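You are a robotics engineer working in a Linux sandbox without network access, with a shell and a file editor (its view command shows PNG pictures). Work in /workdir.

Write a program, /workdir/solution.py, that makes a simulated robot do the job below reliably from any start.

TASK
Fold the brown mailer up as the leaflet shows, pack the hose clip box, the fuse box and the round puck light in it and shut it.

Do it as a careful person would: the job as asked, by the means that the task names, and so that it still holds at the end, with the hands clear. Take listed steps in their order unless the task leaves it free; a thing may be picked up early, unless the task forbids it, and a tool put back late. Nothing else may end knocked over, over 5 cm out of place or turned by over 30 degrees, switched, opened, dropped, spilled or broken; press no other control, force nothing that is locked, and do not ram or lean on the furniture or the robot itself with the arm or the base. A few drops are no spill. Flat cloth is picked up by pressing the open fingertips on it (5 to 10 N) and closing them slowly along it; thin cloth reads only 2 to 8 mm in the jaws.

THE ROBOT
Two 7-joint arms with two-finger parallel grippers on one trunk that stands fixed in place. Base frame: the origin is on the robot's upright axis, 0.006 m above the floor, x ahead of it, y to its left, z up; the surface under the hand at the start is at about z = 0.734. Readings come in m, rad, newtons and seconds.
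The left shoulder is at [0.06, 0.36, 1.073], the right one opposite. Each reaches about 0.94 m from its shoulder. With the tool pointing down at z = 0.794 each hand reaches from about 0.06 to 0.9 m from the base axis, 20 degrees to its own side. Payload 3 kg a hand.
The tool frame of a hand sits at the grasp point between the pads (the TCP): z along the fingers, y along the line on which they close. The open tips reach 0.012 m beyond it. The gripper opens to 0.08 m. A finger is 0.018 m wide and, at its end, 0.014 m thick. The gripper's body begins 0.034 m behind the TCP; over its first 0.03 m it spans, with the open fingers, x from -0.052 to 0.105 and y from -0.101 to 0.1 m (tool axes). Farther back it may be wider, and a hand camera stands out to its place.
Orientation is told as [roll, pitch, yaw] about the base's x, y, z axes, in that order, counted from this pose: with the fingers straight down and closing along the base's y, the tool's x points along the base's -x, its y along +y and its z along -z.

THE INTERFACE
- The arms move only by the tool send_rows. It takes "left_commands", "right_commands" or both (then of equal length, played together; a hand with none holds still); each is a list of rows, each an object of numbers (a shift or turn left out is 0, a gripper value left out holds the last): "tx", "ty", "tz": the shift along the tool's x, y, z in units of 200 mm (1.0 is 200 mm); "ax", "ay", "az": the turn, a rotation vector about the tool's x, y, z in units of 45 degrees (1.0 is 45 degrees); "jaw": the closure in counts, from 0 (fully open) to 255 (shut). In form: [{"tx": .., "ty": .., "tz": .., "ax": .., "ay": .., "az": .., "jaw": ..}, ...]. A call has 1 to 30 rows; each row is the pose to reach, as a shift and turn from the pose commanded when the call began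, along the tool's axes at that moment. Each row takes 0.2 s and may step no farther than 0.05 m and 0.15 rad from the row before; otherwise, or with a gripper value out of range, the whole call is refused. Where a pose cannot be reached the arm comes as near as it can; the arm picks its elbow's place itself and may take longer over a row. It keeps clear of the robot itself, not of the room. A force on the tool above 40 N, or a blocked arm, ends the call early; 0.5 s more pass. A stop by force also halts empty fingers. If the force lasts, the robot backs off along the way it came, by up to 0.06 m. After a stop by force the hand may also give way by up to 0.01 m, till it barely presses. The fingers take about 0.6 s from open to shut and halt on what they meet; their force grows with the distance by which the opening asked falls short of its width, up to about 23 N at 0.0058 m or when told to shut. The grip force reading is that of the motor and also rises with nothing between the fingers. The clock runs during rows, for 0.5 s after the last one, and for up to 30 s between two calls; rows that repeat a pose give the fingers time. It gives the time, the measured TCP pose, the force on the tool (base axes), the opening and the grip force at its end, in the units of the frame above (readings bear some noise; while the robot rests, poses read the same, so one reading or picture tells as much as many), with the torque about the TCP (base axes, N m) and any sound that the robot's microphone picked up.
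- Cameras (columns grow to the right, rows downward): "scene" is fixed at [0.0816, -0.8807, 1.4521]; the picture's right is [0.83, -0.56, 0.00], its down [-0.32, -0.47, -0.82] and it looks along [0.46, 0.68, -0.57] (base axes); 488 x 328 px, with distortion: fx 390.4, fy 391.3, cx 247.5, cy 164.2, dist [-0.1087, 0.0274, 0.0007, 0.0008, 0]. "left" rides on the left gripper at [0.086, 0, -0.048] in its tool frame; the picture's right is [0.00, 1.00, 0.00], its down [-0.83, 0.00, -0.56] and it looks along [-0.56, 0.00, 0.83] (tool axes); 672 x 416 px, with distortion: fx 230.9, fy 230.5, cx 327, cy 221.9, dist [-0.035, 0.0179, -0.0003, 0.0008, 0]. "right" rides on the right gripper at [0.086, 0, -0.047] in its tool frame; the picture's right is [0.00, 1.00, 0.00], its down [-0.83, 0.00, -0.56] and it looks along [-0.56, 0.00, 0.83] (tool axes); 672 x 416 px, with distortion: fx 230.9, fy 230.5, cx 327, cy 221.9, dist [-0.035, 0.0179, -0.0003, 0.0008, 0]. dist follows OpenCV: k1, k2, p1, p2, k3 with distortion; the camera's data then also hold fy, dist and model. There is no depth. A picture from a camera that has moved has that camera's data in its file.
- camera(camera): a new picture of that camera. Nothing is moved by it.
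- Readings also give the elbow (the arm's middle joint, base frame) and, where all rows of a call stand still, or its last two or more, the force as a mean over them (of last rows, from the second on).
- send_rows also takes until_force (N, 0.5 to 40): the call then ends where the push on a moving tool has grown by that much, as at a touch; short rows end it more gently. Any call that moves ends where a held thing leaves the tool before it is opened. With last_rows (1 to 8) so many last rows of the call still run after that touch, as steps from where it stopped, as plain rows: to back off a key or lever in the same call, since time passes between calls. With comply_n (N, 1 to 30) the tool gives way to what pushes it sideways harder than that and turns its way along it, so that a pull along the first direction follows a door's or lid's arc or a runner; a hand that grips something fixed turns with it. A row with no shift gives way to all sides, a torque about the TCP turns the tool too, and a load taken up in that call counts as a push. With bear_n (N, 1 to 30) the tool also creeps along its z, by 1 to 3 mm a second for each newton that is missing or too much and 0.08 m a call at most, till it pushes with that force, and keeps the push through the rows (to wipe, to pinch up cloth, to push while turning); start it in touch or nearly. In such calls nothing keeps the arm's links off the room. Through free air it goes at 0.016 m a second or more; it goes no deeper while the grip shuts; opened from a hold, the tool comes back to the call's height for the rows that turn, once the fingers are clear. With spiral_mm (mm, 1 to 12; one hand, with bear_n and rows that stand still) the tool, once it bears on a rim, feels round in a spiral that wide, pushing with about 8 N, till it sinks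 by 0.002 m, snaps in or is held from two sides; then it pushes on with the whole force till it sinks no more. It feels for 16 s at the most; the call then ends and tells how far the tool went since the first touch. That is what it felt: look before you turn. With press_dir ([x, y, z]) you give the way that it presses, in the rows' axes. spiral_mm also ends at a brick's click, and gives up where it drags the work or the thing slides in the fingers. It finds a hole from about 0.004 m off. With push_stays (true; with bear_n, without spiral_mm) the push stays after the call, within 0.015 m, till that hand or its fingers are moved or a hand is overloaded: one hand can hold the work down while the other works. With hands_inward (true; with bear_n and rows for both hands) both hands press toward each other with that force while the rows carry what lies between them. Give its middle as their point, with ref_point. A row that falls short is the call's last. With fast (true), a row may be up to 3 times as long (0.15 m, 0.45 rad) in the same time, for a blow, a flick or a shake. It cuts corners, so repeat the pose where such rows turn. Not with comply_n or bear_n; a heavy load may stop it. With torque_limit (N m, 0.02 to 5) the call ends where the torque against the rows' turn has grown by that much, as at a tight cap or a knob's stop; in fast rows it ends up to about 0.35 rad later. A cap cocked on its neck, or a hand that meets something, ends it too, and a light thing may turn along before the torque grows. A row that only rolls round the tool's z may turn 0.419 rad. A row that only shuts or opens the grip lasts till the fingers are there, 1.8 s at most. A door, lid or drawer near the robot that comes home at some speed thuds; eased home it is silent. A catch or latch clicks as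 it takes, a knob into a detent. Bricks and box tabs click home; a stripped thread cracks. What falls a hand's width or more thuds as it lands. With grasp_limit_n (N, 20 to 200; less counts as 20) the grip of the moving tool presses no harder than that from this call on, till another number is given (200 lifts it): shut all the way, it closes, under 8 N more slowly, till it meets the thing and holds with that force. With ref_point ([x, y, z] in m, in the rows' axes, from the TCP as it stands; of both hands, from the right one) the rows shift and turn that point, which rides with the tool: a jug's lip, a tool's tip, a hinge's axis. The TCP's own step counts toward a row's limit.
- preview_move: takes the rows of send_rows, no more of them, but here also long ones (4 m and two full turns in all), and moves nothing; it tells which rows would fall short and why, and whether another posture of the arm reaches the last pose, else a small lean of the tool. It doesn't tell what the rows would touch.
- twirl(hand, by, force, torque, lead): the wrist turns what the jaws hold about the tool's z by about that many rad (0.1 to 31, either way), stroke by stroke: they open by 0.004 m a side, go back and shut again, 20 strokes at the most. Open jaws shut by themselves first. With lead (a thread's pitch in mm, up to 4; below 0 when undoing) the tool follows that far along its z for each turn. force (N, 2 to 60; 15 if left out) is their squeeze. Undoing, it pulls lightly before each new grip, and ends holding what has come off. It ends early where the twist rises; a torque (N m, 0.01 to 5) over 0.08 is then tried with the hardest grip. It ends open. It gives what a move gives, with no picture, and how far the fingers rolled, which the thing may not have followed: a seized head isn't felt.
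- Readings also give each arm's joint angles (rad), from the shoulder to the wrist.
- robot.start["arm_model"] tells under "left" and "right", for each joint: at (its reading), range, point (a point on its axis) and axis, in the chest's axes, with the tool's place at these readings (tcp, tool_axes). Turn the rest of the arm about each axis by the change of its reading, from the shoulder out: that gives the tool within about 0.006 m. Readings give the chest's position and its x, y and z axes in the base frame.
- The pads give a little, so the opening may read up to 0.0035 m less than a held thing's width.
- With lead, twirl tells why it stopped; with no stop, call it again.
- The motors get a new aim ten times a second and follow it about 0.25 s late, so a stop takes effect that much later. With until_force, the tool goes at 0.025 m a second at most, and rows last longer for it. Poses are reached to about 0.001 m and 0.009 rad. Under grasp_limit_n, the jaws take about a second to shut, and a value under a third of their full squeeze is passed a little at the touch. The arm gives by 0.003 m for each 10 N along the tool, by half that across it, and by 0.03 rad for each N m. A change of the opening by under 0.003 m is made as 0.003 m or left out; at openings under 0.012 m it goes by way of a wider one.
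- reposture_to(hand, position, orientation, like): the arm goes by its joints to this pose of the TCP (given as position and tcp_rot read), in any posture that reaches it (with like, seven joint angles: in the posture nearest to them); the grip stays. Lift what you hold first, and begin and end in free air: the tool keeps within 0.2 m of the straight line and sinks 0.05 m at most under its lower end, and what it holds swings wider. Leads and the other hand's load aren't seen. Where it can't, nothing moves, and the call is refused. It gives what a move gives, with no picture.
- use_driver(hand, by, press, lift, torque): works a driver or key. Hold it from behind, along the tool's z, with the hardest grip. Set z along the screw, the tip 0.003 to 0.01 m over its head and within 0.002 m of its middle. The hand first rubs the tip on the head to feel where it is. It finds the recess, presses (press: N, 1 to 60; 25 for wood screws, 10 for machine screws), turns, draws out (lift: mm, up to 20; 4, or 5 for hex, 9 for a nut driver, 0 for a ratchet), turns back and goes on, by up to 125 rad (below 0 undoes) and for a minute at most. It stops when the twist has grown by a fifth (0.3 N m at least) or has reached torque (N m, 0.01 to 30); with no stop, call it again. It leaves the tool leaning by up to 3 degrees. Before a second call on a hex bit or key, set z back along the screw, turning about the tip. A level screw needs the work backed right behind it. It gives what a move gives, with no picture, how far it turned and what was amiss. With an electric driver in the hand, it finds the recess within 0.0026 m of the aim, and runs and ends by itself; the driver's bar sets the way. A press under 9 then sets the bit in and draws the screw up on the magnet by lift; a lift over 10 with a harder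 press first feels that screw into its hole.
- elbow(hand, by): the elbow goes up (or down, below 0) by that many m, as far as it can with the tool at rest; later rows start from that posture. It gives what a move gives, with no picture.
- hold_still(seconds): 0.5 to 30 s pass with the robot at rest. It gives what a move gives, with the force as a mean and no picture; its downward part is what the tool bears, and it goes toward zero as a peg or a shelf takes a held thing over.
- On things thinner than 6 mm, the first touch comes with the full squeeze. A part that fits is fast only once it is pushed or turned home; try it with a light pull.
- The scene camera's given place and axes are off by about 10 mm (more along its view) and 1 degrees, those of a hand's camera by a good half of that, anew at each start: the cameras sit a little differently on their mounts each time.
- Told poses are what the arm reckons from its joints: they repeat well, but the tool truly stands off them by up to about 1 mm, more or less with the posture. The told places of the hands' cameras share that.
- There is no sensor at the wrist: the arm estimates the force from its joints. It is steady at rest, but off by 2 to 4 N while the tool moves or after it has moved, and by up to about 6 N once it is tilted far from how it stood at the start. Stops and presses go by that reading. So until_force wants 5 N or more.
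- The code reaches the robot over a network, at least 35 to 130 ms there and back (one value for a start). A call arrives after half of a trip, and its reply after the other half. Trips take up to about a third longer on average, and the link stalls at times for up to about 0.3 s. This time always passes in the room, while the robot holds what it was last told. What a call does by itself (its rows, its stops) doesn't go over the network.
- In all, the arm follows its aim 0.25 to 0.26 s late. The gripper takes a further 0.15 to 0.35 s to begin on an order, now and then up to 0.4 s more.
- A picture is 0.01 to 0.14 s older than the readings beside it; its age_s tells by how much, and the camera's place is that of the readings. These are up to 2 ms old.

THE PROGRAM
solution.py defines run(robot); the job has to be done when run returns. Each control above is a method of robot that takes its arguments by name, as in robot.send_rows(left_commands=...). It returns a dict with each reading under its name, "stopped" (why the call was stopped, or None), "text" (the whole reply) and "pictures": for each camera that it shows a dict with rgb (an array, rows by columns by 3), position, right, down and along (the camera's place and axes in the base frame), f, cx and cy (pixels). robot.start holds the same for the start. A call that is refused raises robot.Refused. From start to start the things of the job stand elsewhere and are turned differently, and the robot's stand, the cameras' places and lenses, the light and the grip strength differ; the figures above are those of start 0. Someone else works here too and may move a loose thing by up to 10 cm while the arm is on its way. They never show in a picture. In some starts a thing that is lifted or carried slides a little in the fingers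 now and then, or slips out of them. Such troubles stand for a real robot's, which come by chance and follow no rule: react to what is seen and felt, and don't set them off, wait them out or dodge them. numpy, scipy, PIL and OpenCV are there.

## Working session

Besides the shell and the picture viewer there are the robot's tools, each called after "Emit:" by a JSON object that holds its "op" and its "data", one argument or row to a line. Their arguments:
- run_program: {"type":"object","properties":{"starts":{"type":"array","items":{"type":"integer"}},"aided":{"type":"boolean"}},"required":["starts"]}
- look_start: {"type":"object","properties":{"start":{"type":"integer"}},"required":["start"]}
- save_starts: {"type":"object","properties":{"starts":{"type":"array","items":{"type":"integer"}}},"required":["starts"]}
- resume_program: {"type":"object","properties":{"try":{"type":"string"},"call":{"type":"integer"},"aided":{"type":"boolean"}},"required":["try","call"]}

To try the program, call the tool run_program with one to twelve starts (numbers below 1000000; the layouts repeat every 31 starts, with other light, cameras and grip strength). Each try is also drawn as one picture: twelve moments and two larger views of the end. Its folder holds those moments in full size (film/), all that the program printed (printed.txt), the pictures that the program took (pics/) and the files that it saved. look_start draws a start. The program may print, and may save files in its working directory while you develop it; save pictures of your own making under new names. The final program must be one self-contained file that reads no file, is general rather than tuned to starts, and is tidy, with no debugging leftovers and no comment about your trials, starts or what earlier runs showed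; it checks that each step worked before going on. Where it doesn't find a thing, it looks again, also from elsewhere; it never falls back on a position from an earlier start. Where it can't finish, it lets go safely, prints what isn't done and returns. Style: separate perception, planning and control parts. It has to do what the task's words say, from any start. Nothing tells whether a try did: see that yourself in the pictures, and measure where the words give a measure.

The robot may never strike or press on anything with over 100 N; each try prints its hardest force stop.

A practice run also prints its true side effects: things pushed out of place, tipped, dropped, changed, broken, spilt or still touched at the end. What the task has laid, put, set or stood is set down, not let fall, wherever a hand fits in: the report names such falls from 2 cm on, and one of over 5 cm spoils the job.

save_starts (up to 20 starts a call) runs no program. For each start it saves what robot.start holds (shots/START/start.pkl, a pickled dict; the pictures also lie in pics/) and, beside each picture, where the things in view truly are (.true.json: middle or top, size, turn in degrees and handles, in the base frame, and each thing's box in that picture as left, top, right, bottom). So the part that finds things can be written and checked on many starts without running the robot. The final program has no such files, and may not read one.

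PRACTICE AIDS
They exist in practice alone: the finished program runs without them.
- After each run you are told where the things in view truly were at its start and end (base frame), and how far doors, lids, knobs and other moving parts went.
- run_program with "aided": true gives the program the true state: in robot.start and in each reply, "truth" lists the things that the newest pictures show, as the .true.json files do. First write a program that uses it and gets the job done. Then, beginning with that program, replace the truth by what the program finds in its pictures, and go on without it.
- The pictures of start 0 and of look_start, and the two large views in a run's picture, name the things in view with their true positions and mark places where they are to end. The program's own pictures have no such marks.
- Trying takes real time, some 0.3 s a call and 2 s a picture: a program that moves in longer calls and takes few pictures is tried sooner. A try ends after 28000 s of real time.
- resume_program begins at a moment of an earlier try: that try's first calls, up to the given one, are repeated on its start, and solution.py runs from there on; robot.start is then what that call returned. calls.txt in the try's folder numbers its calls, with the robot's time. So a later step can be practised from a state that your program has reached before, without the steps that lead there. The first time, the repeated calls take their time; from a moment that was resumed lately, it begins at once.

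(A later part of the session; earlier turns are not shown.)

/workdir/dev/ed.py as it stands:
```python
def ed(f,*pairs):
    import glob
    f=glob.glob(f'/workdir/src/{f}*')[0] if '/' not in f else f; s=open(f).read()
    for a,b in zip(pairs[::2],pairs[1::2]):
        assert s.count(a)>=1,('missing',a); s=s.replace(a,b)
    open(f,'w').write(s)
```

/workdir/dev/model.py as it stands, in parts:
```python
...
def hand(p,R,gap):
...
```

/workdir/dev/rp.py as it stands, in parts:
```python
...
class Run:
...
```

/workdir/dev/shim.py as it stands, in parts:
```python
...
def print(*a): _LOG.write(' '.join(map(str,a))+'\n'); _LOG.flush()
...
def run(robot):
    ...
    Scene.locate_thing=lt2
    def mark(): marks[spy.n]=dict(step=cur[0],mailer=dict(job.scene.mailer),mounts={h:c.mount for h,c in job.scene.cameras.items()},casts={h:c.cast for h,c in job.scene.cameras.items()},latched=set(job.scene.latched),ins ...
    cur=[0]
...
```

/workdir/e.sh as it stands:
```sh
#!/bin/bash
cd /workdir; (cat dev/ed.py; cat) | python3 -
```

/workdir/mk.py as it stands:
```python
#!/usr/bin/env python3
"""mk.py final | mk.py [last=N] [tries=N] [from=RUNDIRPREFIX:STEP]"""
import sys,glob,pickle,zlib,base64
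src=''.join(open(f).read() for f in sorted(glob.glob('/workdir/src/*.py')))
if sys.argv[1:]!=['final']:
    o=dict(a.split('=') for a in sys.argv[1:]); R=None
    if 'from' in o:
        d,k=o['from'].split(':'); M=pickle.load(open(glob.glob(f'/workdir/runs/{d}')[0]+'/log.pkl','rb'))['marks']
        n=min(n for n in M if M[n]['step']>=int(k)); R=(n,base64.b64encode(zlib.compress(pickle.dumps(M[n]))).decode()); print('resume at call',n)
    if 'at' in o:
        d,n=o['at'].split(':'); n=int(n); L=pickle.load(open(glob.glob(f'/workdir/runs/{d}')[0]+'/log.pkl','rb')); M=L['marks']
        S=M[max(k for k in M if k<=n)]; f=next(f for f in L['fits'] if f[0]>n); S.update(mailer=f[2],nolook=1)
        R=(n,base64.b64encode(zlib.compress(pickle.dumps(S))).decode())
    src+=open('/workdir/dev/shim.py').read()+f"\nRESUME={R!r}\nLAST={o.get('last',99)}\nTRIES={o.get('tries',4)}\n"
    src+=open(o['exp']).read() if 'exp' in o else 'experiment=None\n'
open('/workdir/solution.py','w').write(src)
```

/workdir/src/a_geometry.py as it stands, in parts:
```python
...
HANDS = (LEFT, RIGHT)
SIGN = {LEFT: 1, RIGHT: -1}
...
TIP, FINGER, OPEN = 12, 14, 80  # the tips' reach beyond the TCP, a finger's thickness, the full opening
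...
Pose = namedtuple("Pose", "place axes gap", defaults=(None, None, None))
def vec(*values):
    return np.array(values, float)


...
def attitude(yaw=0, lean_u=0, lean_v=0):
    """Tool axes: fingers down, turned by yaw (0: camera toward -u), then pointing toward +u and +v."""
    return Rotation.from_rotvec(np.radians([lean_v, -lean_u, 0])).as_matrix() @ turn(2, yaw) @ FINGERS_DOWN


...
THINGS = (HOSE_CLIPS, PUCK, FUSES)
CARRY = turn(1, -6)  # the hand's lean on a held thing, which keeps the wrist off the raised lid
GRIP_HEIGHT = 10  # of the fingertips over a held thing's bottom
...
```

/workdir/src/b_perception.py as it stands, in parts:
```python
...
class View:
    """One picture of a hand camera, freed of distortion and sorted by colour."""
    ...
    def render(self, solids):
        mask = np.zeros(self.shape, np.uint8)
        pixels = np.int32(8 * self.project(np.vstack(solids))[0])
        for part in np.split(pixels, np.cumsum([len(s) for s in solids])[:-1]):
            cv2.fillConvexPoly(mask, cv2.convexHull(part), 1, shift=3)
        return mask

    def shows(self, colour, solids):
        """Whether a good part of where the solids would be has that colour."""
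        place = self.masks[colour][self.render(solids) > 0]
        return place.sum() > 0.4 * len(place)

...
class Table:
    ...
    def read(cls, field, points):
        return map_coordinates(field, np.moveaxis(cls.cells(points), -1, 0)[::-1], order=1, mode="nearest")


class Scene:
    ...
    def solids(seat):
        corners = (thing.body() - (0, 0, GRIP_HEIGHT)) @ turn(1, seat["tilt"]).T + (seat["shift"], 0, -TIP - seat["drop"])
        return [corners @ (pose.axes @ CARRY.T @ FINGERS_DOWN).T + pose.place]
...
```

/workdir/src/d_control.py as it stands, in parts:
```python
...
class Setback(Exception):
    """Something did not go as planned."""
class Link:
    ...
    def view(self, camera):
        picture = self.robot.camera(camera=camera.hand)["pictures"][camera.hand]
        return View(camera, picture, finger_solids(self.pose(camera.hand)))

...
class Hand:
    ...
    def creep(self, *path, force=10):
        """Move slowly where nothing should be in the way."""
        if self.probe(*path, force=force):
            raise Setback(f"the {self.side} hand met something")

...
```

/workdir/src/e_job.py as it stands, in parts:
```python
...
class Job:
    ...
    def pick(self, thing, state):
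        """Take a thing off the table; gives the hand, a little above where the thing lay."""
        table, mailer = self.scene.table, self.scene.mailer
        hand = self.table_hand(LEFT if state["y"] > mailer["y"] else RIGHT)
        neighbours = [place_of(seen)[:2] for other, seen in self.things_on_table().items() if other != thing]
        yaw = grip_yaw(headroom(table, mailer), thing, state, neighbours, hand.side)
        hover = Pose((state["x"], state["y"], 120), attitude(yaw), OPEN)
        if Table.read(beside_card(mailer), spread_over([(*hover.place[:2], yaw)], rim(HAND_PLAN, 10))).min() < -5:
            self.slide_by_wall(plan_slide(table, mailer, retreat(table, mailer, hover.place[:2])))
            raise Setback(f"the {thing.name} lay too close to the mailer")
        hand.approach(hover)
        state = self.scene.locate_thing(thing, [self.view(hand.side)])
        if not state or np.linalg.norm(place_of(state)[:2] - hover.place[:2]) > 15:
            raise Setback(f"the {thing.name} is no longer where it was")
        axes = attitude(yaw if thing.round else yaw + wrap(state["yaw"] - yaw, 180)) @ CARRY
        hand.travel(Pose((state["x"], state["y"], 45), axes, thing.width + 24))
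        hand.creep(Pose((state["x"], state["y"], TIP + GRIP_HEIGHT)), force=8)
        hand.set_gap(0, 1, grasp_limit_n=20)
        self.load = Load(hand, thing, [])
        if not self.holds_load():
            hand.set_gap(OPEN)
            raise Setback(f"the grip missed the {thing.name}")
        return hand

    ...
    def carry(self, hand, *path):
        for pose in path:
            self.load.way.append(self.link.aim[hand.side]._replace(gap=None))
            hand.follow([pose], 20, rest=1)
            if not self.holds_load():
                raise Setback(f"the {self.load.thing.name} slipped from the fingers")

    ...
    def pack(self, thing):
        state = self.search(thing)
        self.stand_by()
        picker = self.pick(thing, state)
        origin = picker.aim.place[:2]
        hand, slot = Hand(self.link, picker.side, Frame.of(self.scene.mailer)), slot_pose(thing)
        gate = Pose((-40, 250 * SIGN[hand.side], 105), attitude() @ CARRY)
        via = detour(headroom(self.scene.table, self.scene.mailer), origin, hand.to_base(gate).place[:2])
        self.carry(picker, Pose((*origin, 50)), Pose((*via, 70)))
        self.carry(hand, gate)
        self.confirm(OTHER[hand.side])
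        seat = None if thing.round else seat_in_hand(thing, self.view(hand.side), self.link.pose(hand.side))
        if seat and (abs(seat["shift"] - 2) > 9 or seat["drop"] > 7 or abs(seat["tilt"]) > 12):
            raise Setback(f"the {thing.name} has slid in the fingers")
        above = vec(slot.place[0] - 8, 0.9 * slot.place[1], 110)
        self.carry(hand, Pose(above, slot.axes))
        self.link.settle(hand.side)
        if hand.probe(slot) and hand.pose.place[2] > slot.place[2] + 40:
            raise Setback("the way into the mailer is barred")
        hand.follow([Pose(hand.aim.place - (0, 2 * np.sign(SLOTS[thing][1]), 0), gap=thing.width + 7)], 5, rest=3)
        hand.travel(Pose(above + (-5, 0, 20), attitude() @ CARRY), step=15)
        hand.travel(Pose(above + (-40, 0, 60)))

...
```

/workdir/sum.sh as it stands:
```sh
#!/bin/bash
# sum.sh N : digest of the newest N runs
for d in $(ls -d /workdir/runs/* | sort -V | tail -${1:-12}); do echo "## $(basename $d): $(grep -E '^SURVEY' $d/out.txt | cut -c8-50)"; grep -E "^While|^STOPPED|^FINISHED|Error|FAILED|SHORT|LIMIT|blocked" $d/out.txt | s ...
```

Emit:
{"op": "run_program", "data": {
  "starts": [322,325,326,323,327,328],
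  "aided": true
}}

```text
start 322: the program ran to its end; ended at 1260 s after 576 calls; force stops 0; side effects: none; picture: runs/072_start322/film.png
truly, at the start (base frame, m): brown mailer middle [0.486, 0.153, 0.751], turned -82.0 degrees; hose clip box middle [0.647, -0.114, 0.759], turned -90.0 degrees; brown mailer inside top [0.49, 0.154, 0.753], turned -82.0 degrees; fuse box middle [0.716, 0.484, 0.759], turned -151.0 degrees; round puck light middle [0.606, 0.4, 0.759], turned -15.0 degrees; brown mailer left inner wall middle [0.457, 0.363, 0.751], turned to 0.0 degrees (shut 90.0, open 0.0); brown mailer left wall top middle [0.462, 0.326, 0.751], turned to 0.0 degrees (shut 90.0, open 0.0); brown mailer left outer wall middle [0.467, 0.289, 0.751], turned to 0.0 degrees (shut 90.0, open 0.0); brown mailer right back ear middle [0.599, 0.039, 0.751], turned to 0.0 degrees (shut 90.0, open 0.0); brown mailer left front ear middle [0.372, 0.267, 0.751], turned to -0.0 degrees (shut 90.0, open 0.0); brown mailer right lid wing middle [0.695, 0.064, 0.751], turned to 0.0 degrees (shut 90.0, open 0.0); brown mailer right inner wall middle [0.515, -0.056, 0.751], turned to 0.0 degrees (shut 90.0, open 0.0); brown mailer right wall top middle [0.51, -0.02, 0.751], turned to 0.0 degrees (shut 90.0, open 0.0); brown mailer right outer wall middle [0.505, 0.017, 0.751], turned to 0.0 degrees (shut 90.0, open 0.0); brown mailer left back ear middle [0.564, 0.294, 0.751], turned to 0.0 degrees (shut 90.0, open 0.0); brown mailer back wall middle [0.583, 0.167, 0.751], turned to -0.0 degrees (shut 90.0, open 0.0)
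truly, at the end (base frame, m): brown mailer middle [0.521, -0.001, 0.751], turned 0.0 degrees; brown mailer left wall top middle [0.421, -0.001, 0.819], turned to 87.9 degrees (shut 90.0, open 0.0); brown mailer lid middle [0.521, 0.0, 0.817], turned to 91.2 degrees (shut 90.0, open 0.0); brown mailer back wall middle [0.521, 0.063, 0.785], turned to 90.9 degrees (shut 90.0, open 0.0); brown mailer front wall middle [0.522, -0.065, 0.785], turned to 89.3 degrees (shut 90.0, open 0.0); brown mailer tuck flap middle [0.522, -0.062, 0.784], turned to 88.4 degrees (shut 90.0, open 0.0); brown mailer left lid wing middle [0.431, -0.001, 0.792], turned to 93.3 degrees (shut 90.0, open 0.0); brown mailer left inner wall middle [0.425, -0.001, 0.786], turned to 91.5 degrees (shut 90.0, open 0.0); brown mailer right wall top middle [0.621, 0.0, 0.819], turned to 87.7 degrees (shut 90.0, open 0.0); brown mailer left outer wall middle [0.418, -0.001, 0.785], turned to 89.6 degrees (shut 90.0, open 0.0); brown mailer right lid wing middle [0.612, 0.001, 0.791], turned to 93.2 degrees (shut 90.0, open 0.0); brown mailer right inner wall middle [0.618, 0.0, 0.786], turned to 91.6 degrees (shut 90.0, open 0.0); brown mailer right outer wall middle [0.625, 0.0, 0.785], turned to 89.6 degrees (shut 90.0, open 0.0)
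truly, parts that move: brown mailer left inner wall turns from 90 (shut) to 0 (open) degrees: 0 at the start, 0 to 132.9 on the way, 91.5 at the end; brown mailer left wall top turns from 90 (shut) to 0 (open) degrees: 0 at the start, 0 to 91.3 on the way, 87.9 at the end; brown mailer left outer wall turns from 90 (shut) to 0 (open) degrees: 0 at the start, 0 to 90.5 on the way, 89.6 at the end; brown mailer right back ear turns from 90 (shut) to 0 (open) degrees: 0 at the start, -25.6 to 149.3 on the way, 89.6 at the end; brown mailer left front ear turns from 90 (shut) to 0 (open) degrees: -0 at the start, -22 to 151 on the way, 89.6 at the end; brown mailer right lid wing turns from 90 (shut) to 0 (open) degrees: 0 at the start, 0 to 160.2 on the way, 93.2 at the end; brown mailer right inner wall turns from 90 (shut) to 0 (open) degrees: 0 at the start, 0 to 140.7 on the way, 91.6 at the end; brown mailer right wall top turns from 90 (shut) to 0 (open) degrees: 0 at the start, -0.3 to 91.3 on the way, 87.7 at the end

start 325: the program ran to its end; ended at 1153 s after 542 calls; force stops 0; side effects: none; picture: runs/072_start325/film.png
truly, at the start (base frame, m): brown mailer middle [0.388, -0.156, 0.743], turned -66.0 degrees; hose clip box middle [0.442, -0.468, 0.751], turned 132.0 degrees; brown mailer inside top [0.392, -0.154, 0.745], turned -66.0 degrees; fuse box middle [0.478, 0.23, 0.751], turned 0.0 degrees; round puck light middle [0.58, 0.322, 0.751], turned -178.0 degrees; brown mailer right back ear middle [0.529, -0.234, 0.743], turned to 0.0 degrees (shut 90.0, open 0.0); brown mailer right wall top middle [0.459, -0.315, 0.743], turned to 0.0 degrees (shut 90.0, open 0.0); brown mailer right inner wall middle [0.474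, -0.349, 0.743], turned to 0.0 degrees (shut 90.0, open 0.0); brown mailer right outer wall middle [0.444, -0.281, 0.743], turned to 0.0 degrees (shut 90.0, open 0.0); brown mailer left lid wing middle [0.519, 0.031, 0.743], turned to 0.0 degrees (shut 90.0, open 0.0); brown mailer right lid wing middle [0.614, -0.184, 0.743], turned to 0.0 degrees (shut 90.0, open 0.0); brown mailer left back ear middle [0.425, 0.001, 0.743], turned to 0.0 degrees (shut 90.0, open 0.0); brown mailer back wall middle [0.478, -0.116, 0.743], turned to -0.0 degrees (shut 90.0, open 0.0); brown mailer right front ear middle [0.352, -0.312, 0.743], turned to -0.0 degrees (shut 90.0, open 0.0); mailer leaflet middle [0.684, -0.563, 0.875], turned -109.0 degrees; brown mailer left inner wall middle [0.303, 0.038, 0.743], turned to 0.0 degrees (shut 90.0, open 0.0)
truly, at the end (base frame, m): brown mailer middle [0.512, 0.004, 0.743], turned -3.0 degrees; brown mailer left wall top middle [0.411, 0.008, 0.812], turned to 87.6 degrees (shut 90.0, open 0.0); brown mailer lid middle [0.512, 0.004, 0.809], turned to 91.1 degrees (shut 90.0, open 0.0); brown mailer back wall middle [0.514, 0.067, 0.778], turned to 91.0 degrees (shut 90.0, open 0.0); brown mailer front wall middle [0.509, -0.061, 0.777], turned to 89.3 degrees (shut 90.0, open 0.0); brown mailer tuck flap middle [0.509, -0.058, 0.776], turned to 88.5 degrees (shut 90.0, open 0.0); brown mailer left lid wing middle [0.422, 0.008, 0.784], turned to 95.0 degrees (shut 90.0, open 0.0); brown mailer left inner wall middle [0.415, 0.008, 0.778], turned to 91.7 degrees (shut 90.0, open 0.0); brown mailer left outer wall middle [0.408, 0.008, 0.778], turned to 89.6 degrees (shut 90.0, open 0.0); brown mailer right wall top middle [0.612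, -0.001, 0.812], turned to 87.7 degrees (shut 90.0, open 0.0); brown mailer right inner wall middle [0.608, -0.001, 0.778], turned to 91.7 degrees (shut 90.0, open 0.0); brown mailer right outer wall middle [0.615, -0.001, 0.778], turned to 89.6 degrees (shut 90.0, open 0.0)
truly, parts that move: brown mailer right back ear turns from 90 (shut) to 0 (open) degrees: 0 at the start, -13.8 to 147.8 on the way, 89.6 at the end; brown mailer right wall top turns from 90 (shut) to 0 (open) degrees: 0 at the start, -0.2 to 91.5 on the way, 87.7 at the end; brown mailer right inner wall turns from 90 (shut) to 0 (open) degrees: 0 at the start, 0 to 138.2 on the way, 91.7 at the end; brown mailer right outer wall turns from 90 (shut) to 0 (open) degrees: 0 at the start, 0 to 90.5 on the way, 89.6 at the end; brown mailer left lid wing turns from 90 (shut) to 0 (open) degrees: 0 at the start, 0 to 162.8 on the way, 95 at the end; brown mailer right lid wing turns from 90 (shut) to 0 (open) degrees: 0 at the start, 0 to 161.1 on the way, 93.8 at the end; brown mailer left back ear turns from 90 (shut) to 0 (open) degrees: 0 at the start, -13.8 to 144.8 on the way, 89.6 at the end; brown mailer back wall turns from 90 (shut) to 0 (open) degrees: -0 at the start, -0 to 142.5 on the way, 91 at the end

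start 326: the program ran to its end; ended at 1191 s after 557 calls; force stops 2, the hardest at 40 N; side effects: none; picture: runs/072_start326/film.png
truly, at the start (base frame, m): brown mailer middle [0.544, 0.014, 0.733], turned -103.0 degrees; hose clip box middle [0.766, -0.342, 0.741], turned -163.0 degrees; brown mailer inside top [0.548, 0.013, 0.734], turned -103.0 degrees; fuse box middle [0.39, 0.403, 0.74], turned -86.0 degrees; round puck light middle [0.541, 0.333, 0.74], turned 80.0 degrees; brown mailer left inner wall middle [0.592, 0.22, 0.733], turned to 0.0 degrees (shut 90.0, open 0.0); brown mailer left wall top middle [0.583, 0.185, 0.733], turned to 0.0 degrees (shut 90.0, open 0.0); brown mailer left front ear middle [0.479, 0.161, 0.733], turned to -0.0 degrees (shut 90.0, open 0.0); brown mailer left outer wall middle [0.575, 0.148, 0.733], turned to 0.0 degrees (shut 90.0, open 0.0); brown mailer right inner wall middle [0.497, -0.192, 0.733], turned to 0.0 degrees (shut 90.0, open 0.0); brown mailer right wall top middle [0.506, -0.156, 0.733], turned to 0.0 degrees (shut 90.0, open 0.0); brown mailer right outer wall middle [0.514, -0.12, 0.733], turned to 0.0 degrees (shut 90.0, open 0.0); brown mailer left back ear middle [0.667, 0.118, 0.733], turned to 0.0 degrees (shut 90.0, open 0.0); brown mailer right front ear middle [0.421, -0.09, 0.733], turned to -0.0 degrees (shut 90.0, open 0.0); brown mailer right back ear middle [0.61, -0.133, 0.733], turned to 0.0 degrees (shut 90.0, open 0.0); brown mailer front wall middle [0.449, 0.036, 0.733], turned to 0.0 degrees (shut 90.0, open 0.0)
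truly, at the end (base frame, m): brown mailer middle [0.512, 0.011, 0.733], turned -1.0 degrees; brown mailer left wall top middle [0.412, 0.013, 0.801], turned to 87.9 degrees (shut 90.0, open 0.0); brown mailer lid middle [0.512, 0.012, 0.798], turned to 91.1 degrees (shut 90.0, open 0.0); brown mailer front wall middle [0.511, -0.053, 0.767], turned to 89.3 degrees (shut 90.0, open 0.0); brown mailer back wall middle [0.513, 0.075, 0.767], turned to 91.0 degrees (shut 90.0, open 0.0); brown mailer tuck flap middle [0.511, -0.05, 0.766], turned to 88.5 degrees (shut 90.0, open 0.0); brown mailer left lid wing middle [0.421, 0.013, 0.773], turned to 91.2 degrees (shut 90.0, open 0.0); brown mailer left outer wall middle [0.409, 0.013, 0.767], turned to 89.6 degrees (shut 90.0, open 0.0); brown mailer right wall top middle [0.612, 0.01, 0.801], turned to 87.6 degrees (shut 90.0, open 0.0); brown mailer right inner wall middle [0.609, 0.01, 0.768], turned to 91.8 degrees (shut 90.0, open 0.0); brown mailer right outer wall middle [0.616, 0.01, 0.767], turned to 89.6 degrees (shut 90.0, open 0.0)
truly, parts that move: brown mailer left inner wall turns from 90 (shut) to 0 (open) degrees: 0 at the start, 0 to 132.5 on the way, 91.5 at the end; brown mailer left wall top turns from 90 (shut) to 0 (open) degrees: 0 at the start, 0 to 90.6 on the way, 87.9 at the end; brown mailer left front ear turns from 90 (shut) to 0 (open) degrees: -0 at the start, -23.5 to 151 on the way, 89.6 at the end; brown mailer left outer wall turns from 90 (shut) to 0 (open) degrees: 0 at the start, 0 to 90.4 on the way, 89.6 at the end; brown mailer right inner wall turns from 90 (shut) to 0 (open) degrees: 0 at the start, 0 to 139.7 on the way, 91.8 at the end; brown mailer right wall top turns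 from 90 (shut) to 0 (open) degrees: 0 at the start, -0.1 to 91.7 on the way, 87.6 at the end; brown mailer right outer wall turns from 90 (shut) to 0 (open) degrees: 0 at the start, -0.1 to 90.4 on the way, 89.6 at the end; brown mailer left back ear turns from 90 (shut) to 0 (open) degrees: 0 at the start, -20.4 to 144.4 on the way, 89.6 at the end

start 323: the program ran to its end; ended at 1231 s after 578 calls; force stops 2, the hardest at 40 N; side effects: none; picture: runs/072_start323/film.png
truly, at the start (base frame, m): brown mailer middle [0.51, 0.084, 0.742], turned -86.0 degrees; hose clip box middle [0.479, -0.3, 0.75], turned -21.0 degrees; brown mailer inside top [0.514, 0.084, 0.744], turned -86.0 degrees; fuse box middle [0.685, 0.429, 0.75], turned 136.0 degrees; round puck light middle [0.789, 0.264, 0.75], turned 132.0 degrees; brown mailer left inner wall middle [0.494, 0.295, 0.742], turned to 0.0 degrees (shut 90.0, open 0.0); brown mailer left wall top middle [0.497, 0.258, 0.742], turned to 0.0 degrees (shut 90.0, open 0.0); brown mailer left outer wall middle [0.5, 0.221, 0.742], turned to 0.0 degrees (shut 90.0, open 0.0); brown mailer left front ear middle [0.404, 0.205, 0.742], turned to -0.0 degrees (shut 90.0, open 0.0); brown mailer right inner wall middle [0.527, -0.127, 0.742], turned to 0.0 degrees (shut 90.0, open 0.0); brown mailer left back ear middle [0.597, 0.22, 0.742], turned to 0.0 degrees (shut 90.0, open 0.0); brown mailer right wall top middle [0.524, -0.09, 0.742], turned to 0.0 degrees (shut 90.0, open 0.0); brown mailer right back ear middle [0.617, -0.037, 0.742], turned to 0.0 degrees (shut 90.0, open 0.0); brown mailer right outer wall middle [0.521, -0.053, 0.742], turned to 0.0 degrees (shut 90.0,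 open 0.0); mailer leaflet middle [0.786, -0.438, 0.874], turned -112.0 degrees; brown mailer right lid wing middle [0.714, -0.018, 0.742], turned to 0.0 degrees (shut 90.0, open 0.0)
truly, at the end (base frame, m): brown mailer middle [0.513, 0.004, 0.742], turned 1.0 degrees; brown mailer left wall top middle [0.413, 0.003, 0.811], turned to 87.7 degrees (shut 90.0, open 0.0); brown mailer lid middle [0.513, 0.005, 0.808], turned to 91.5 degrees (shut 90.0, open 0.0); brown mailer front wall middle [0.514, -0.06, 0.776], turned to 89.3 degrees (shut 90.0, open 0.0); brown mailer back wall middle [0.512, 0.068, 0.777], turned to 90.7 degrees (shut 90.0, open 0.0); brown mailer tuck flap middle [0.513, -0.057, 0.775], turned to 88.1 degrees (shut 90.0, open 0.0); brown mailer left lid wing middle [0.421, 0.004, 0.783], turned to 91.2 degrees (shut 90.0, open 0.0); brown mailer left inner wall middle [0.416, 0.003, 0.777], turned to 91.7 degrees (shut 90.0, open 0.0); brown mailer left outer wall middle [0.409, 0.003, 0.777], turned to 89.6 degrees (shut 90.0, open 0.0); brown mailer right wall top middle [0.613, 0.005, 0.811], turned to 87.5 degrees (shut 90.0, open 0.0); brown mailer right inner wall middle [0.609, 0.005, 0.777], turned to 91.9 degrees (shut 90.0, open 0.0); brown mailer right outer wall middle [0.616, 0.005, 0.777], turned to 89.6 degrees (shut 90.0, open 0.0)
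truly, parts that move: brown mailer left inner wall turns from 90 (shut) to 0 (open) degrees: 0 at the start, 0 to 132.9 on the way, 91.7 at the end; brown mailer left wall top turns from 90 (shut) to 0 (open) degrees: 0 at the start, 0 to 91.1 on the way, 87.7 at the end; brown mailer left outer wall turns from 90 (shut) to 0 (open) degrees: 0 at the start, 0 to 90.4 on the way, 89.6 at the end; brown mailer left front ear turns from 90 (shut) to 0 (open) degrees: -0 at the start, -20.6 to 150.6 on the way, 89.6 at the end; brown mailer right inner wall turns from 90 (shut) to 0 (open) degrees: 0 at the start, 0 to 138.6 on the way, 91.9 at the end; brown mailer left back ear turns from 90 (shut) to 0 (open) degrees: 0 at the start, -22.9 to 143.5 on the way, 89.6 at the end; brown mailer right wall top turns from 90 (shut) to 0 (open) degrees: 0 at the start, -0.1 to 91.7 on the way, 87.5 at the end; brown mailer right back ear turns from 90 (shut) to 0 (open) degrees: 0 at the start, -22.9 to 146.9 on the way, 89.6 at the end

start 327: the program ran to its end; ended at 1314 s after 619 calls; force stops 0; side effects: none; picture: runs/072_start327/film.png
truly, at the start (base frame, m): brown mailer middle [0.5, 0.032, 0.74], turned -85.0 degrees; hose clip box middle [0.503, -0.385, 0.748], turned 104.0 degrees; brown mailer inside top [0.504, 0.032, 0.742], turned -85.0 degrees; fuse box middle [0.365, 0.246, 0.748], turned 27.0 degrees; round puck light middle [0.491, 0.388, 0.748], turned 43.0 degrees; brown mailer right back ear middle [0.607, -0.089, 0.74], turned to 0.0 degrees (shut 90.0, open 0.0); brown mailer right wall top middle [0.515, -0.143, 0.74], turned to 0.0 degrees (shut 90.0, open 0.0); brown mailer right outer wall middle [0.512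, -0.106, 0.74], turned to 0.0 degrees (shut 90.0, open 0.0); brown mailer right inner wall middle [0.518, -0.179, 0.74], turned to 0.0 degrees (shut 90.0, open 0.0); brown mailer right lid wing middle [0.705, -0.069, 0.74], turned to 0.0 degrees (shut 90.0, open 0.0); brown mailer back wall middle [0.598, 0.04, 0.74], turned to -0.0 degrees (shut 90.0, open 0.0); brown mailer right front ear middle [0.414, -0.105, 0.74], turned to -0.0 degrees (shut 90.0, open 0.0); brown mailer lid middle [0.694, 0.048, 0.74], turned to -0.0 degrees (shut 90.0, open 0.0); brown mailer front wall middle [0.403, 0.023, 0.74], turned to 0.0 degrees (shut 90.0, open 0.0); brown mailer left inner wall middle [0.483, 0.242, 0.74], turned to 0.0 degrees (shut 90.0, open 0.0); brown mailer tuck flap middle [0.786, 0.055, 0.74], turned to -0.0 degrees (shut 90.0, open 0.0)
truly, at the end (base frame, m): brown mailer middle [0.509, -0.003, 0.74], turned 1.0 degrees; brown mailer left wall top middle [0.409, -0.005, 0.808], turned to 88.3 degrees (shut 90.0, open 0.0); brown mailer lid middle [0.509, -0.003, 0.806], turned to 91.2 degrees (shut 90.0, open 0.0); brown mailer front wall middle [0.51, -0.068, 0.774], turned to 89.3 degrees (shut 90.0, open 0.0); brown mailer tuck flap middle [0.51, -0.065, 0.773], turned to 88.5 degrees (shut 90.0, open 0.0); brown mailer back wall middle [0.508, 0.06, 0.774], turned to 91.0 degrees (shut 90.0, open 0.0); brown mailer left lid wing middle [0.419, -0.004, 0.78], turned to 95.0 degrees (shut 90.0, open 0.0); brown mailer right wall top middle [0.609, -0.002, 0.808], turned to 88.0 degrees (shut 90.0, open 0.0); brown mailer left outer wall middle [0.406, -0.005, 0.774], turned to 89.6 degrees (shut 90.0, open 0.0); brown mailer right inner wall middle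 [0.605, -0.002, 0.775], turned to 91.4 degrees (shut 90.0, open 0.0); brown mailer right outer wall middle [0.613, -0.002, 0.774], turned to 89.6 degrees (shut 90.0, open 0.0)
truly, parts that move: brown mailer right back ear turns from 90 (shut) to 0 (open) degrees: 0 at the start, -16.4 to 149.2 on the way, 89.6 at the end; brown mailer right wall top turns from 90 (shut) to 0 (open) degrees: 0 at the start, -0.1 to 91.1 on the way, 88 at the end; brown mailer right outer wall turns from 90 (shut) to 0 (open) degrees: 0 at the start, -0.2 to 90.4 on the way, 89.6 at the end; brown mailer right inner wall turns from 90 (shut) to 0 (open) degrees: 0 at the start, 0 to 138.5 on the way, 91.4 at the end; brown mailer right lid wing turns from 90 (shut) to 0 (open) degrees: 0 at the start, 0 to 163.8 on the way, 95.5 at the end; brown mailer back wall turns from 90 (shut) to 0 (open) degrees: -0 at the start, -0 to 143.5 on the way, 91 at the end; brown mailer right front ear turns from 90 (shut) to 0 (open) degrees: -0 at the start, -24.1 to 153.1 on the way, 89.6 at the end; brown mailer lid turns from 90 (shut) to 0 (open) degrees: -0 at the start, -5.1 to 91.2 on the way, 91.2 at the end

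start 328: the program ran to its end; ended at 1280 s after 593 calls; force stops 0; side effects: none; picture: runs/072_start328/film.png
truly, at the start (base frame, m): brown mailer middle [0.49, -0.2, 0.736], turned -92.0 degrees; hose clip box middle [0.471, -0.513, 0.744], turned -50.0 degrees; brown mailer inside top [0.494, -0.2, 0.737], turned -92.0 degrees; fuse box middle [0.743, 0.0, 0.743], turned 155.0 degrees; round puck light middle [0.614, 0.148, 0.743], turned 136.0 degrees; brown mailer right wall top middle [0.483, -0.375, 0.736], turned to 0.0 degrees (shut 90.0, open 0.0); brown mailer right inner wall middle [0.482, -0.412, 0.736], turned to 0.0 degrees (shut 90.0, open 0.0); brown mailer right outer wall middle [0.484, -0.338, 0.736], turned to 0.0 degrees (shut 90.0, open 0.0); brown mailer right back ear middle [0.581, -0.333, 0.736], turned to 0.0 degrees (shut 90.0, open 0.0); brown mailer right front ear middle [0.388, -0.325, 0.736], turned to -0.0 degrees (shut 90.0, open 0.0); brown mailer left inner wall middle [0.498, 0.011, 0.736], turned to 0.0 degrees (shut 90.0, open 0.0); brown mailer left back ear middle [0.592, -0.075, 0.736], turned to 0.0 degrees (shut 90.0, open 0.0); brown mailer left wall top middle [0.497, -0.025, 0.736], turned to 0.0 degrees (shut 90.0, open 0.0); brown mailer right lid wing middle [0.68, -0.325, 0.736], turned to 0.0 degrees (shut 90.0, open 0.0); brown mailer left outer wall middle [0.495, -0.063, 0.736], turned to 0.0 degrees (shut 90.0, open 0.0); brown mailer back wall middle [0.588, -0.204, 0.736], turned to -0.0 degrees (shut 90.0, open 0.0)
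truly, at the end (base frame, m): brown mailer middle [0.509, 0.008, 0.736], turned 1.0 degrees; brown mailer left wall top middle [0.409, 0.007, 0.804], turned to 87.6 degrees (shut 90.0, open 0.0); brown mailer lid middle [0.509, 0.008, 0.802], turned to 91.2 degrees (shut 90.0, open 0.0); brown mailer front wall middle [0.51, -0.057, 0.77], turned to 89.3 degrees (shut 90.0, open 0.0); brown mailer back wall middle [0.509, 0.071, 0.77], turned to 90.9 degrees (shut 90.0, open 0.0); brown mailer tuck flap middle [0.51, -0.054, 0.769], turned to 88.4 degrees (shut 90.0, open 0.0); brown mailer left inner wall middle [0.413, 0.007, 0.771], turned to 91.8 degrees (shut 90.0, open 0.0); brown mailer left outer wall middle [0.406, 0.007, 0.77], turned to 89.6 degrees (shut 90.0, open 0.0); brown mailer right wall top middle [0.61, 0.008, 0.804], turned to 87.6 degrees (shut 90.0, open 0.0); brown mailer right inner wall middle [0.606, 0.008, 0.771], turned to 91.8 degrees (shut 90.0, open 0.0); brown mailer right outer wall middle [0.613, 0.009, 0.77], turned to 89.6 degrees (shut 90.0, open 0.0)
truly, parts that move: brown mailer right wall top turns from 90 (shut) to 0 (open) degrees: 0 at the start, -0.1 to 91.4 on the way, 87.6 at the end; brown mailer right inner wall turns from 90 (shut) to 0 (open) degrees: 0 at the start, -0.1 to 140.6 on the way, 91.8 at the end; brown mailer right outer wall turns from 90 (shut) to 0 (open) degrees: 0 at the start, -0.4 to 90.4 on the way, 89.6 at the end; brown mailer right back ear turns from 90 (shut) to 0 (open) degrees: 0 at the start, -21.9 to 147.5 on the way, 89.6 at the end; brown mailer right front ear turns from 90 (shut) to 0 (open) degrees: -0 at the start, -19.9 to 150.9 on the way, 89.6 at the end; brown mailer left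 inner wall turns from 90 (shut) to 0 (open) degrees: 0 at the start, 0 to 134 on the way, 91.8 at the end; brown mailer left back ear turns from 90 (shut) to 0 (open) degrees: 0 at the start, -21.9 to 146.3 on the way, 89.6 at the end; brown mailer left wall top turns from 90 (shut) to 0 (open) degrees: 0 at the start, -0.1 to 91.2 on the way, 87.6 at the end
```

```bash
cd /workdir; ./sum.sh 6 200
```

```text
## 072_start322: [485.4 153.6   7.9] 750.1 |M 1 -1 -1 y0| [ 
  [179] SEE1 FAILED [465.  120.7   4.3] |M -1 -1 -1 y-0| 27/1.00
FINISHED
## 072_start323: [510.   84.7   4.4] 741.6 |M -0 -1 -1 y-0| 
[30] pick+16.creep R(-61 -380 31.1) F(0 -0 -1) g69.9 |M -0 -1 -1 y-0| stopped in row 5 (right hand): LIMIT 40 N
While making room: the right hand met something
[254] roll_up+5.follow L(-30 299 11.8) F(1 0 -0) g65.9 |M 1 -1 -1 y-0| stopped in row 7 (left hand): LIMIT 40 N
FINISHED
## 072_start325: [ 388.7 -155.7   23.7] 742.4 |M -1 -0 -1 y0
FINISHED
## 072_start326: [544.8  13.9 -12.8] 731.5 |M -1 -0 -0 y-0| 
[76] raise_front_wall+8.follow R(-176 20 36.2) F(-2 1 3) g79.4 |M 7 -1 -0 y0| F=5 stopped in row 10 (left hand): LIMIT 40 N
[115] grip_card+3.set_gap L(-68 25 54.2) F(-1 1 2) g3.1 |M 1 0 -0 y-0| stopped in row 1 (left hand): LIMIT 40 N
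FINISHED
## 072_start327: [502.   32.    4.5] 739.9 |M -2 -1 -1 y1| [
While trying to pack the round puck light: the round puck light slipped from the fingers
FINISHED
## 072_start328: [ 490.3 -200.    -2.3] 734.7 |M -0 0 -0 y0|
While making room: the round puck light slipped from the fingers
While making room: the blank caught on something
While trying to pack the fuse box: the grip missed the fuse box
While trying to pack the fuse box: the fuse box slipped from the fingers
FINISHED
```

View /workdir/runs/072_start328/film.png

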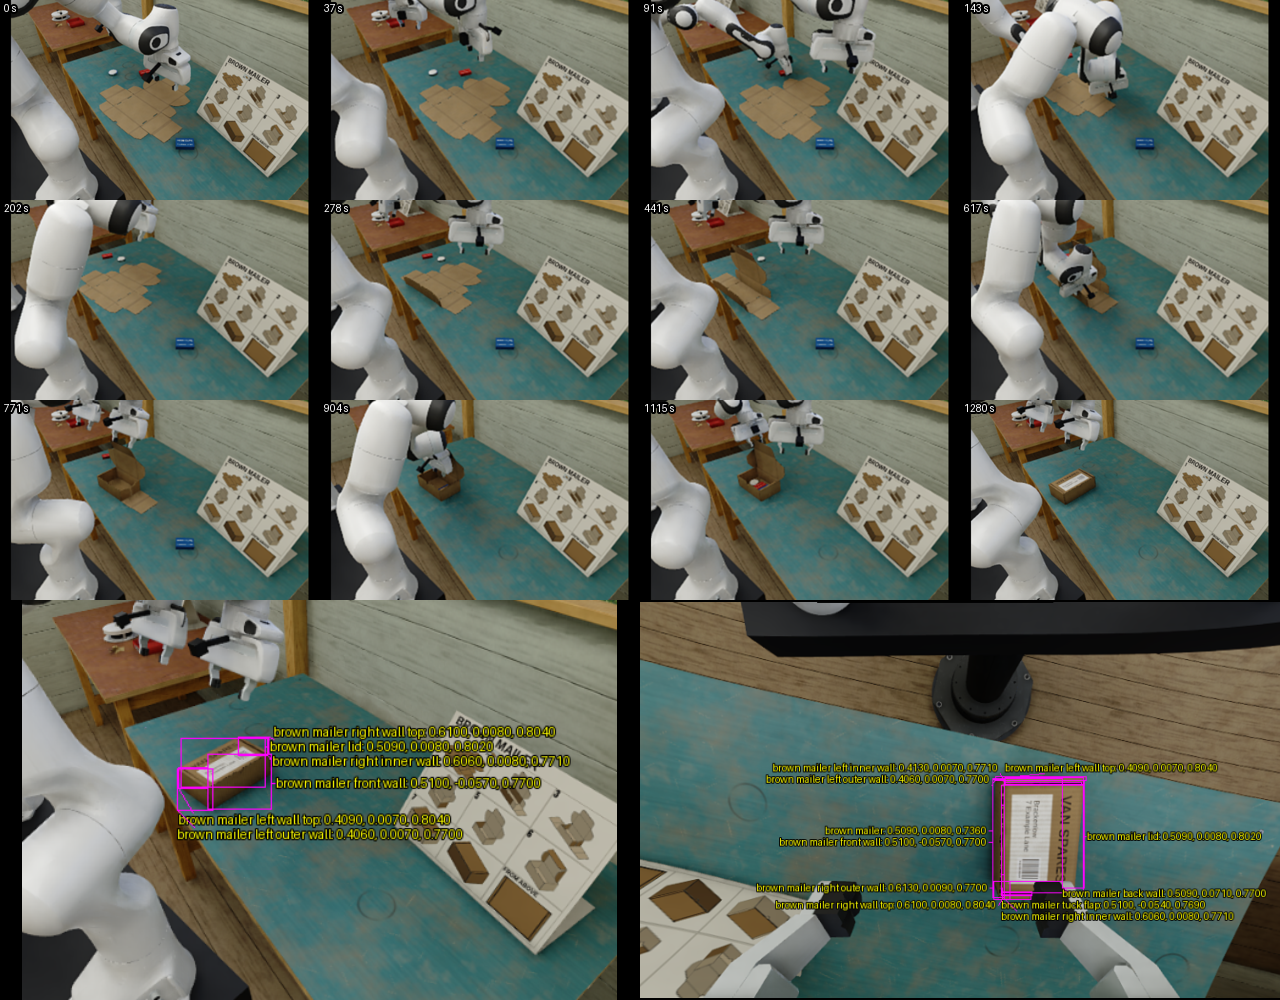

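```bash
cd /workdir && grep -B5 -A3 "^While" runs/072_start327/out.txt | cut -c1-230; grep -B3 -A1 "^While" runs/072_start328/out.txt | cut -c1-230;  grep -B3 -A4 "^While" runs/072_start323/out.txt | cut -c1-200
```

```text
[438] pick+17.set_gap L(-44 386 21.7) F(1 -0 -1) g52.8 |M -3 0 -1 y0|
[439] carry+3.follow L(-44 386 49.4) F(1 -0 -2) g52.8 |M -3 0 -1 y0|
[440] carry+3.follow L(-42 318 70.1) F(2 0 -1) g52.8 |M -3 0 -1 y0|
[441] carry+3.follow L(-40 250 104.4) F(0 1 -0) g0.0 |M -3 0 -1 y0| stopped in row 5 (left hand): the held thing left the tool
[442] carry+3.follow L(-40 250 104.7) F(0 1 -1) g0.0 |M -3 0 -1 y0|
While trying to pack the round puck light: the round puck light slipped from the fingers
[443] lift_away+3.rise L(-40 250 116.7) F(1 -0 -0) g0.0 |M -3 0 -1 y0|
[444] lift_away+5.travel L(-40 249 340.2) F(2 -1 -1) g0.0 |M -3 0 -1 y0|
[445] lift_away+6.approach L(-12 310 339.6) F(0 0 -0) g80.2 |M -3 0 -1 y0|
[34] carry+3.follow L(184 409 44.2) F(0 3 -1) g52.9 |M -0 0 -0 y0|
[35] carry+3.follow L(262 463 44.0) F(-0 2 -1) g40.3 |M -0 0 -0 y0| stopped in row 6 (left hand): the held thing left the tool
[36] carry+3.follow L(261 460 45.5) F(1 2 -1) g24.1 |M -0 0 -0 y0|
While making room: the round puck light slipped from the fingers
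[37] lift_away+3.rise L(261 461 57.6) F(1 2 -1) g0.7 |M -0 0 -0 y0|
--
[72] slide_flat+10.play L(-72 375 15.3) F(-0 1 -1) g0.0 R(109 26 14.0) F(0 -1 0) g0.0 |M 12 193 -0 y4|
[73] slide_flat+10.play L(-71 393 15.4) F(1 0 0) g0.0 R(113 46 14.6) F(0 -1 -0) g0.0 |M 10 215 -0 y5| stopped in row 4 (left hand): TOUCH
[74] slide_flat+10.play L(-70 399 15.2) F(0 3 4) g0.0 R(112 51 13.1) F(-0 -1 1) g0.0 |M 10 218 -0 y5| stopped in row 1 (left hand): TOUCH
While making room: the blank caught on something
[75] lift_away+3.rise L(-71 398 26.1) F(1 1 -0) g0.0 |M 10 218 -0 y5|
--
[442] pick+16.creep L(158 354 22.3) F(2 1 1) g64.8 |M -1 -1 -0 y0|
[443] pick+17.set_gap L(159 353 21.9) F(2 1 -0) g0.0 |M -1 -1 -0 y0|
[444] pick+20.set_gap L(159 353 21.9) F(2 1 -0) g79.9 |M -1 -1 -0 y0|
While trying to pack the fuse box: the grip missed the fuse box
[445] lift_away+3.rise L(159 354 34.2) F(2 0 0) g79.9 |M -1 -1 -0 y0|
--
[460] carry+3.follow L(101 425 50.5) F(2 1 -0) g40.7 |M -1 -0 -0 y0|
[461] carry+3.follow L(-23 281 66.3) F(2 1 -0) g27.0 |M -1 -0 -0 y0| stopped in row 11 (left hand): the held thing left the tool
[462] carry+3.follow L(-46 254 70.5) F(1 1 0) g0.0 |M -1 -0 -0 y0|
While trying to pack the fuse box: the fuse box slipped from the fingers
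[463] lift_away+3.rise L(-46 254 82.1) F(3 0 0) g0.0 |M -1 -0 -0 y0|
[29] pick+15.travel R(-61 -380 44.3) F(-1 -0 -0) g69.9 |M -0 -1 -1 y-0|
[30] pick+16.creep R(-61 -380 31.1) F(0 -0 -1) g69.9 |M -0 -1 -1 y-0| stopped in row 5 (right hand): LIMIT 40 N
[31] pick+16.creep R(-61 -380 30.8) F(0 0 1) g70.2 |M -0 -1 -1 y-0| stopped in row 3 (right hand): TOUCH
While making room: the right hand met something
[32] lift_away+3.rise R(-62 -380 42.6) F(-0 -2 1) g69.9 |M -0 -1 -1 y-0|
[33] lift_away+5.travel R(-61 -381 340.2) F(-2 -1 -2) g69.9 |M -0 -1 -1 y-0|
[34] lift_away+6.approach R(-21 -394 339.9) F(-2 -0 0) g79.9 |M -0 -1 -1 y-0|
  [37] SEE2  [509.7  85.1   4.4] |M 0 -1 -1 y-0| 305/0.99
--
[252] roll_up+2.creep L(-31 306 16.8) F(1 -2 -0) g65.9 |M 1 -0 -1 y1|
[253] roll_up+3.find_table L(-31 307 12.0) F(2 -1 0) g65.9 |M 1 -0 -1 y1| stopped in row 11 (left hand): TOUCH
[254] roll_up+5.follow L(-30 299 11.8) F(1 0 -0) g65.9 |M 1 -1 -1 y-0| stopped in row 7 (left hand): LIMIT 40 N
While trying to roll in the left wall: stopped in row 7 (left hand): the force on the tool passed its limit at 40 N (the readings are from after the stop); the commanded pose is now the measured one
[255] lift_away+2.set_gap R(-63 -78 53.7) F(-2 0 1) g44.6 |M 1 -1 -1 y-0| F=84
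[256] lift_away+3.rise R(-63 -77 65.3) F(-0 1 -1) g44.6 |M 1 -1 -1 y-0|
[257] lift_away+5.travel R(-64 -78 340.5) F(-0 -1 -0) g44.6 |M 1 -1 -1 y-0|
[258] lift_away+6.approach R(-21 -311 338.7) F(-2 -2 -2) g79.4 |M 1 -1 -1 y-0|
```

```bash
cd /workdir && cat > dev/moved.py <<'E'
exec(open('/workdir/dev/rp.py').read())
# jumps of things between consecutive calls while not held
for d in sorted(glob.glob('/workdir/runs/'+sys.argv[1])):
    try: r=Run(d[14:])
    except Exception: continue
    old={}; o=''
    for e in r.L['log']:
        for t in e.get('truth',[]):
            if t['name'] in [x.name for x in THINGS]+['brown mailer','mailer leaflet']:
                c=1000*vec(*t['centre']); near=min(np.linalg.norm(c-1000*vec(*e[h+'_position'])) for h in HANDS); p=old.get(t['name'])
                low=min(1000*e[h+'_position'][2] for h in HANDS)-c[2]
                if p and np.linalg.norm(c-p[0])>8 and (near>20 and p[1]>20 if 'mailer' not in t['name'] else low>300 and p[2]>300): o+=f" [{e['n']}] {t['name'][:5]} {np.linalg.norm(c-p[0]):.0f} d{near:.0f} t{t['tilt']};"
                old[t['name']]=(c,near,low)
    if o: print(d[14:],o[:230])
E
python3 dev/moved.py '0[67]*'
```

```text
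063_start0  [488] hose  42 d112 t0; [488] fuse  47 d83 t0; [488] round 117 d85 t0;
063_start3  [473] round 79 d87 t0; [578] hose  48 d110 t0; [578] fuse  24 d82 t0; [578] round 102 d86 t0; [591] hose  13 d161 t0; [591] fuse  13 d152 t0; [591] round 13 d159 t0;
063_start4  [561] hose  67 d110 t0; [561] fuse  78 d83 t0; [561] round 132 d84 t0; [562] round 15 d84 t0; [574] hose  10 d160 t0; [574] fuse  10 d151 t0; [574] round 11 d159 t0;
065_start1  [494] hose  52 d110 t0; [494] fuse  30 d81 t0; [494] round 96 d84 t0; [507] hose  12 d160 t0; [507] fuse  11 d151 t0; [507] round 10 d158 t0;
065_start14  [502] hose  36 d112 t0; [502] fuse  37 d84 t0; [502] round 108 d87 t0; [514] hose  21 d160 t0; [514] fuse  20 d150 t0; [514] round 16 d156 t0;
065_start20  [511] hose  82 d109 t0; [511] fuse  86 d83 t0; [511] round 126 d84 t0; [512] fuse  20 d83 t0; [512] round 37 d84 t0; [523] hose  12 d246 t10; [523] fuse  10 d242 t10; [523] round 10 d246 t10; [537] hose  41 d149 t0; [537] fuse  4
065_start26  [585] hose  44 d111 t0; [585] fuse  31 d83 t0; [585] round 103 d88 t0; [598] hose  18 d159 t0; [598] fuse  18 d149 t0; [598] round 14 d156 t0; [621] hose  41 d150 t0; [621] fuse  43 d139 t0; [621] round 43 d147 t0; [624] hose  21
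065_start29  [533] hose  111 d110 t0; [533] fuse  136 d81 t0; [533] round 178 d83 t0; [534] hose  18 d109 t0; [534] fuse  33 d81 t0; [534] round 47 d84 t0; [545] hose  10 d249 t9; [545] fuse  10 d243 t9; [545] round 9 d248 t9; [560] hose  47 
066_start20  [545] hose  14 d157 t0; [545] fuse  15 d148 t0; [545] round 15 d156 t0; [546] hose  11 d154 t0; [546] fuse  11 d145 t0; [546] round 11 d153 t0; [547] hose  10 d149 t0; [547] fuse  11 d139 t0; [547] round 10 d149 t0;
069_start10  [549] hose  67 d110 t0; [549] round 77 d87 t0; [562] hose  10 d161 t0; [562] fuse  8 d152 t0;
069_start104  [529] hose  53 d108 t0; [529] fuse  16 d82 t0; [529] round 89 d87 t0; [542] hose  12 d161 t0; [542] fuse  10 d152 t0;
069_start20  [426] round 62 d72 t0; [539] hose  74 d109 t0; [539] fuse  104 d83 t0; [539] round 152 d84 t0; [540] hose  10 d109 t0; [540] fuse  26 d82 t0; [540] round 41 d84 t0; [553] hose  10 d160 t0; [553] fuse  8 d152 t0; [553] round 8 d15
069_start26  [30] hose  58 d69 t0; [31] hose  8 d71 t0; [600] hose  46 d112 t0; [600] fuse  30 d82 t0; [600] round 99 d85 t0; [612] hose  20 d159 t0; [612] fuse  18 d149 t0; [612] round 13 d156 t0;
069_start29  [526] hose  108 d109 t0; [526] fuse  136 d81 t0; [526] round 181 d82 t0; [527] hose  18 d109 t0; [527] fuse  32 d81 t0; [527] round 48 d82 t0;
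071_start312  [510] hose  28 d109 t0; [510] fuse  75 d83 t0; [510] round 147 d87 t0;
071_start315  [160] fuse  58 d69 t0; [161] fuse  39 d98 t0; [505] hose  52 d109 t0; [505] fuse  54 d83 t0; [505] round 118 d86 t0; [519] hose  11 d247 t10; [519] fuse  11 d241 t10; [519] round 11 d246 t10; [520] hose  9 d206 t2; [520] fuse  10
071_start317  [535] hose  44 d110 t0; [535] fuse  30 d84 t0; [535] round 101 d87 t0;
071_start319  [489] hose  42 d111 t0; [489] fuse  28 d85 t0; [489] round 104 d87 t0; [502] hose  11 d160 t0; [502] fuse  10 d151 t0; [502] round 10 d158 t0;
071_start321  [511] hose  61 d110 t0; [511] fuse  9 d84 t0; [511] round 82 d86 t0;
071_start325  [494] hose  54 d109 t0; [494] fuse  91 d82 t0; [494] round 151 d86 t0; [495] fuse  9 d82 t0; [495] round 17 d85 t0;
072_start322  [531] hose  54 d108 t0; [531] fuse  14 d81 t0; [531] round 87 d83 t0; [543] hose  9 d161 t0; [543] fuse  9 d152 t0;
072_start323  [29] hose  57 d68 t0; [531] hose  40 d112 t0; [531] fuse  37 d83 t0; [531] round 106 d87 t0; [544] hose  13 d161 t0; [544] fuse  12 d151 t0; [544] round 9 d158 t0;
072_start325  [496] hose  37 d110 t0; [496] fuse  52 d84 t0; [496] round 124 d86 t0; [508] hose  10 d159 t0; [508] fuse  13 d149 t0; [508] round 15 d157 t0;
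072_start326  [512] hose  39 d112 t0; [512] fuse  40 d84 t0; [512] round 116 d89 t0; [525] hose  19 d159 t0; [525] fuse  19 d150 t0; [525] round 17 d157 t0;
072_start327  [574] hose  38 d106 t1; [574] fuse  56 d78 t1; [574] round 125 d82 t1; [586] hose  12 d159 t0; [586] fuse  11 d151 t0; [586] round 11 d159 t0;
072_start328  [441] fuse  79 d87 t0; [442] fuse  11 d91 t0; [549] hose  40 d109 t0; [549] fuse  31 d82 t0; [549] round 103 d87 t0; [561] hose  19 d159 t0; [561] fuse  19 d151 t0; [561] round 15 d157 t0;
```

```bash
cd /workdir && ./e.sh <<'E'
ed('e','''        hand.creep(Pose((state["x"], state["y"], TIP + GRIP_HEIGHT)), force=8)
''','''        if not self.view(hand.side).shows(thing.colour, thing.solids(state)):
            raise Setback(f"the {thing.name} is not between the fingers")
        hand.creep(Pose((state["x"], state["y"], TIP + GRIP_HEIGHT)), force=8)
''','Pose((-40, 250 * SIGN[hand.side], 105), attitude() @ CARRY)','Pose((-40, 250 * SIGN[hand.side], 50), attitude() @ CARRY)',
'Pose((*via, 70))','Pose((*via, 50))',
'''        self.carry(hand, Pose(above, slot.axes))
''','''        self.carry(hand, Pose((-40, 170 * SIGN[hand.side], 107)), Pose(above, slot.axes))
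''')
ed('b','''        place = self.masks[colour][self.render(solids) > 0]
''','''        place = self.masks[colour][(self.render(solids) > 0) & self.masks["clear"]]
''')
E
python3 - <<'E'
p='/workdir/dev/shim.py'; s=open(p).read()
s=s.replace("    def mark():","""    shw=View.shows
    def shw2(v,colour,solids):
        if sys._getframe(1).f_code.co_name=='pick': print(f'  [{spy.n}] SHOWS',colour,round(v.masks[colour][(v.render(solids)>0)&v.masks['clear']].mean(),2))
        return shw(v,colour,solids)
    View.shows=shw2
    def mark():""")
open(p,'w').write(s)
E
python3 dev/dry2.py 15 510,0,90; ./mk.py tries=3
```

```text
15 shut the lid (510, 0, 90)  22 Lcam z=18@shut_lid+7
```

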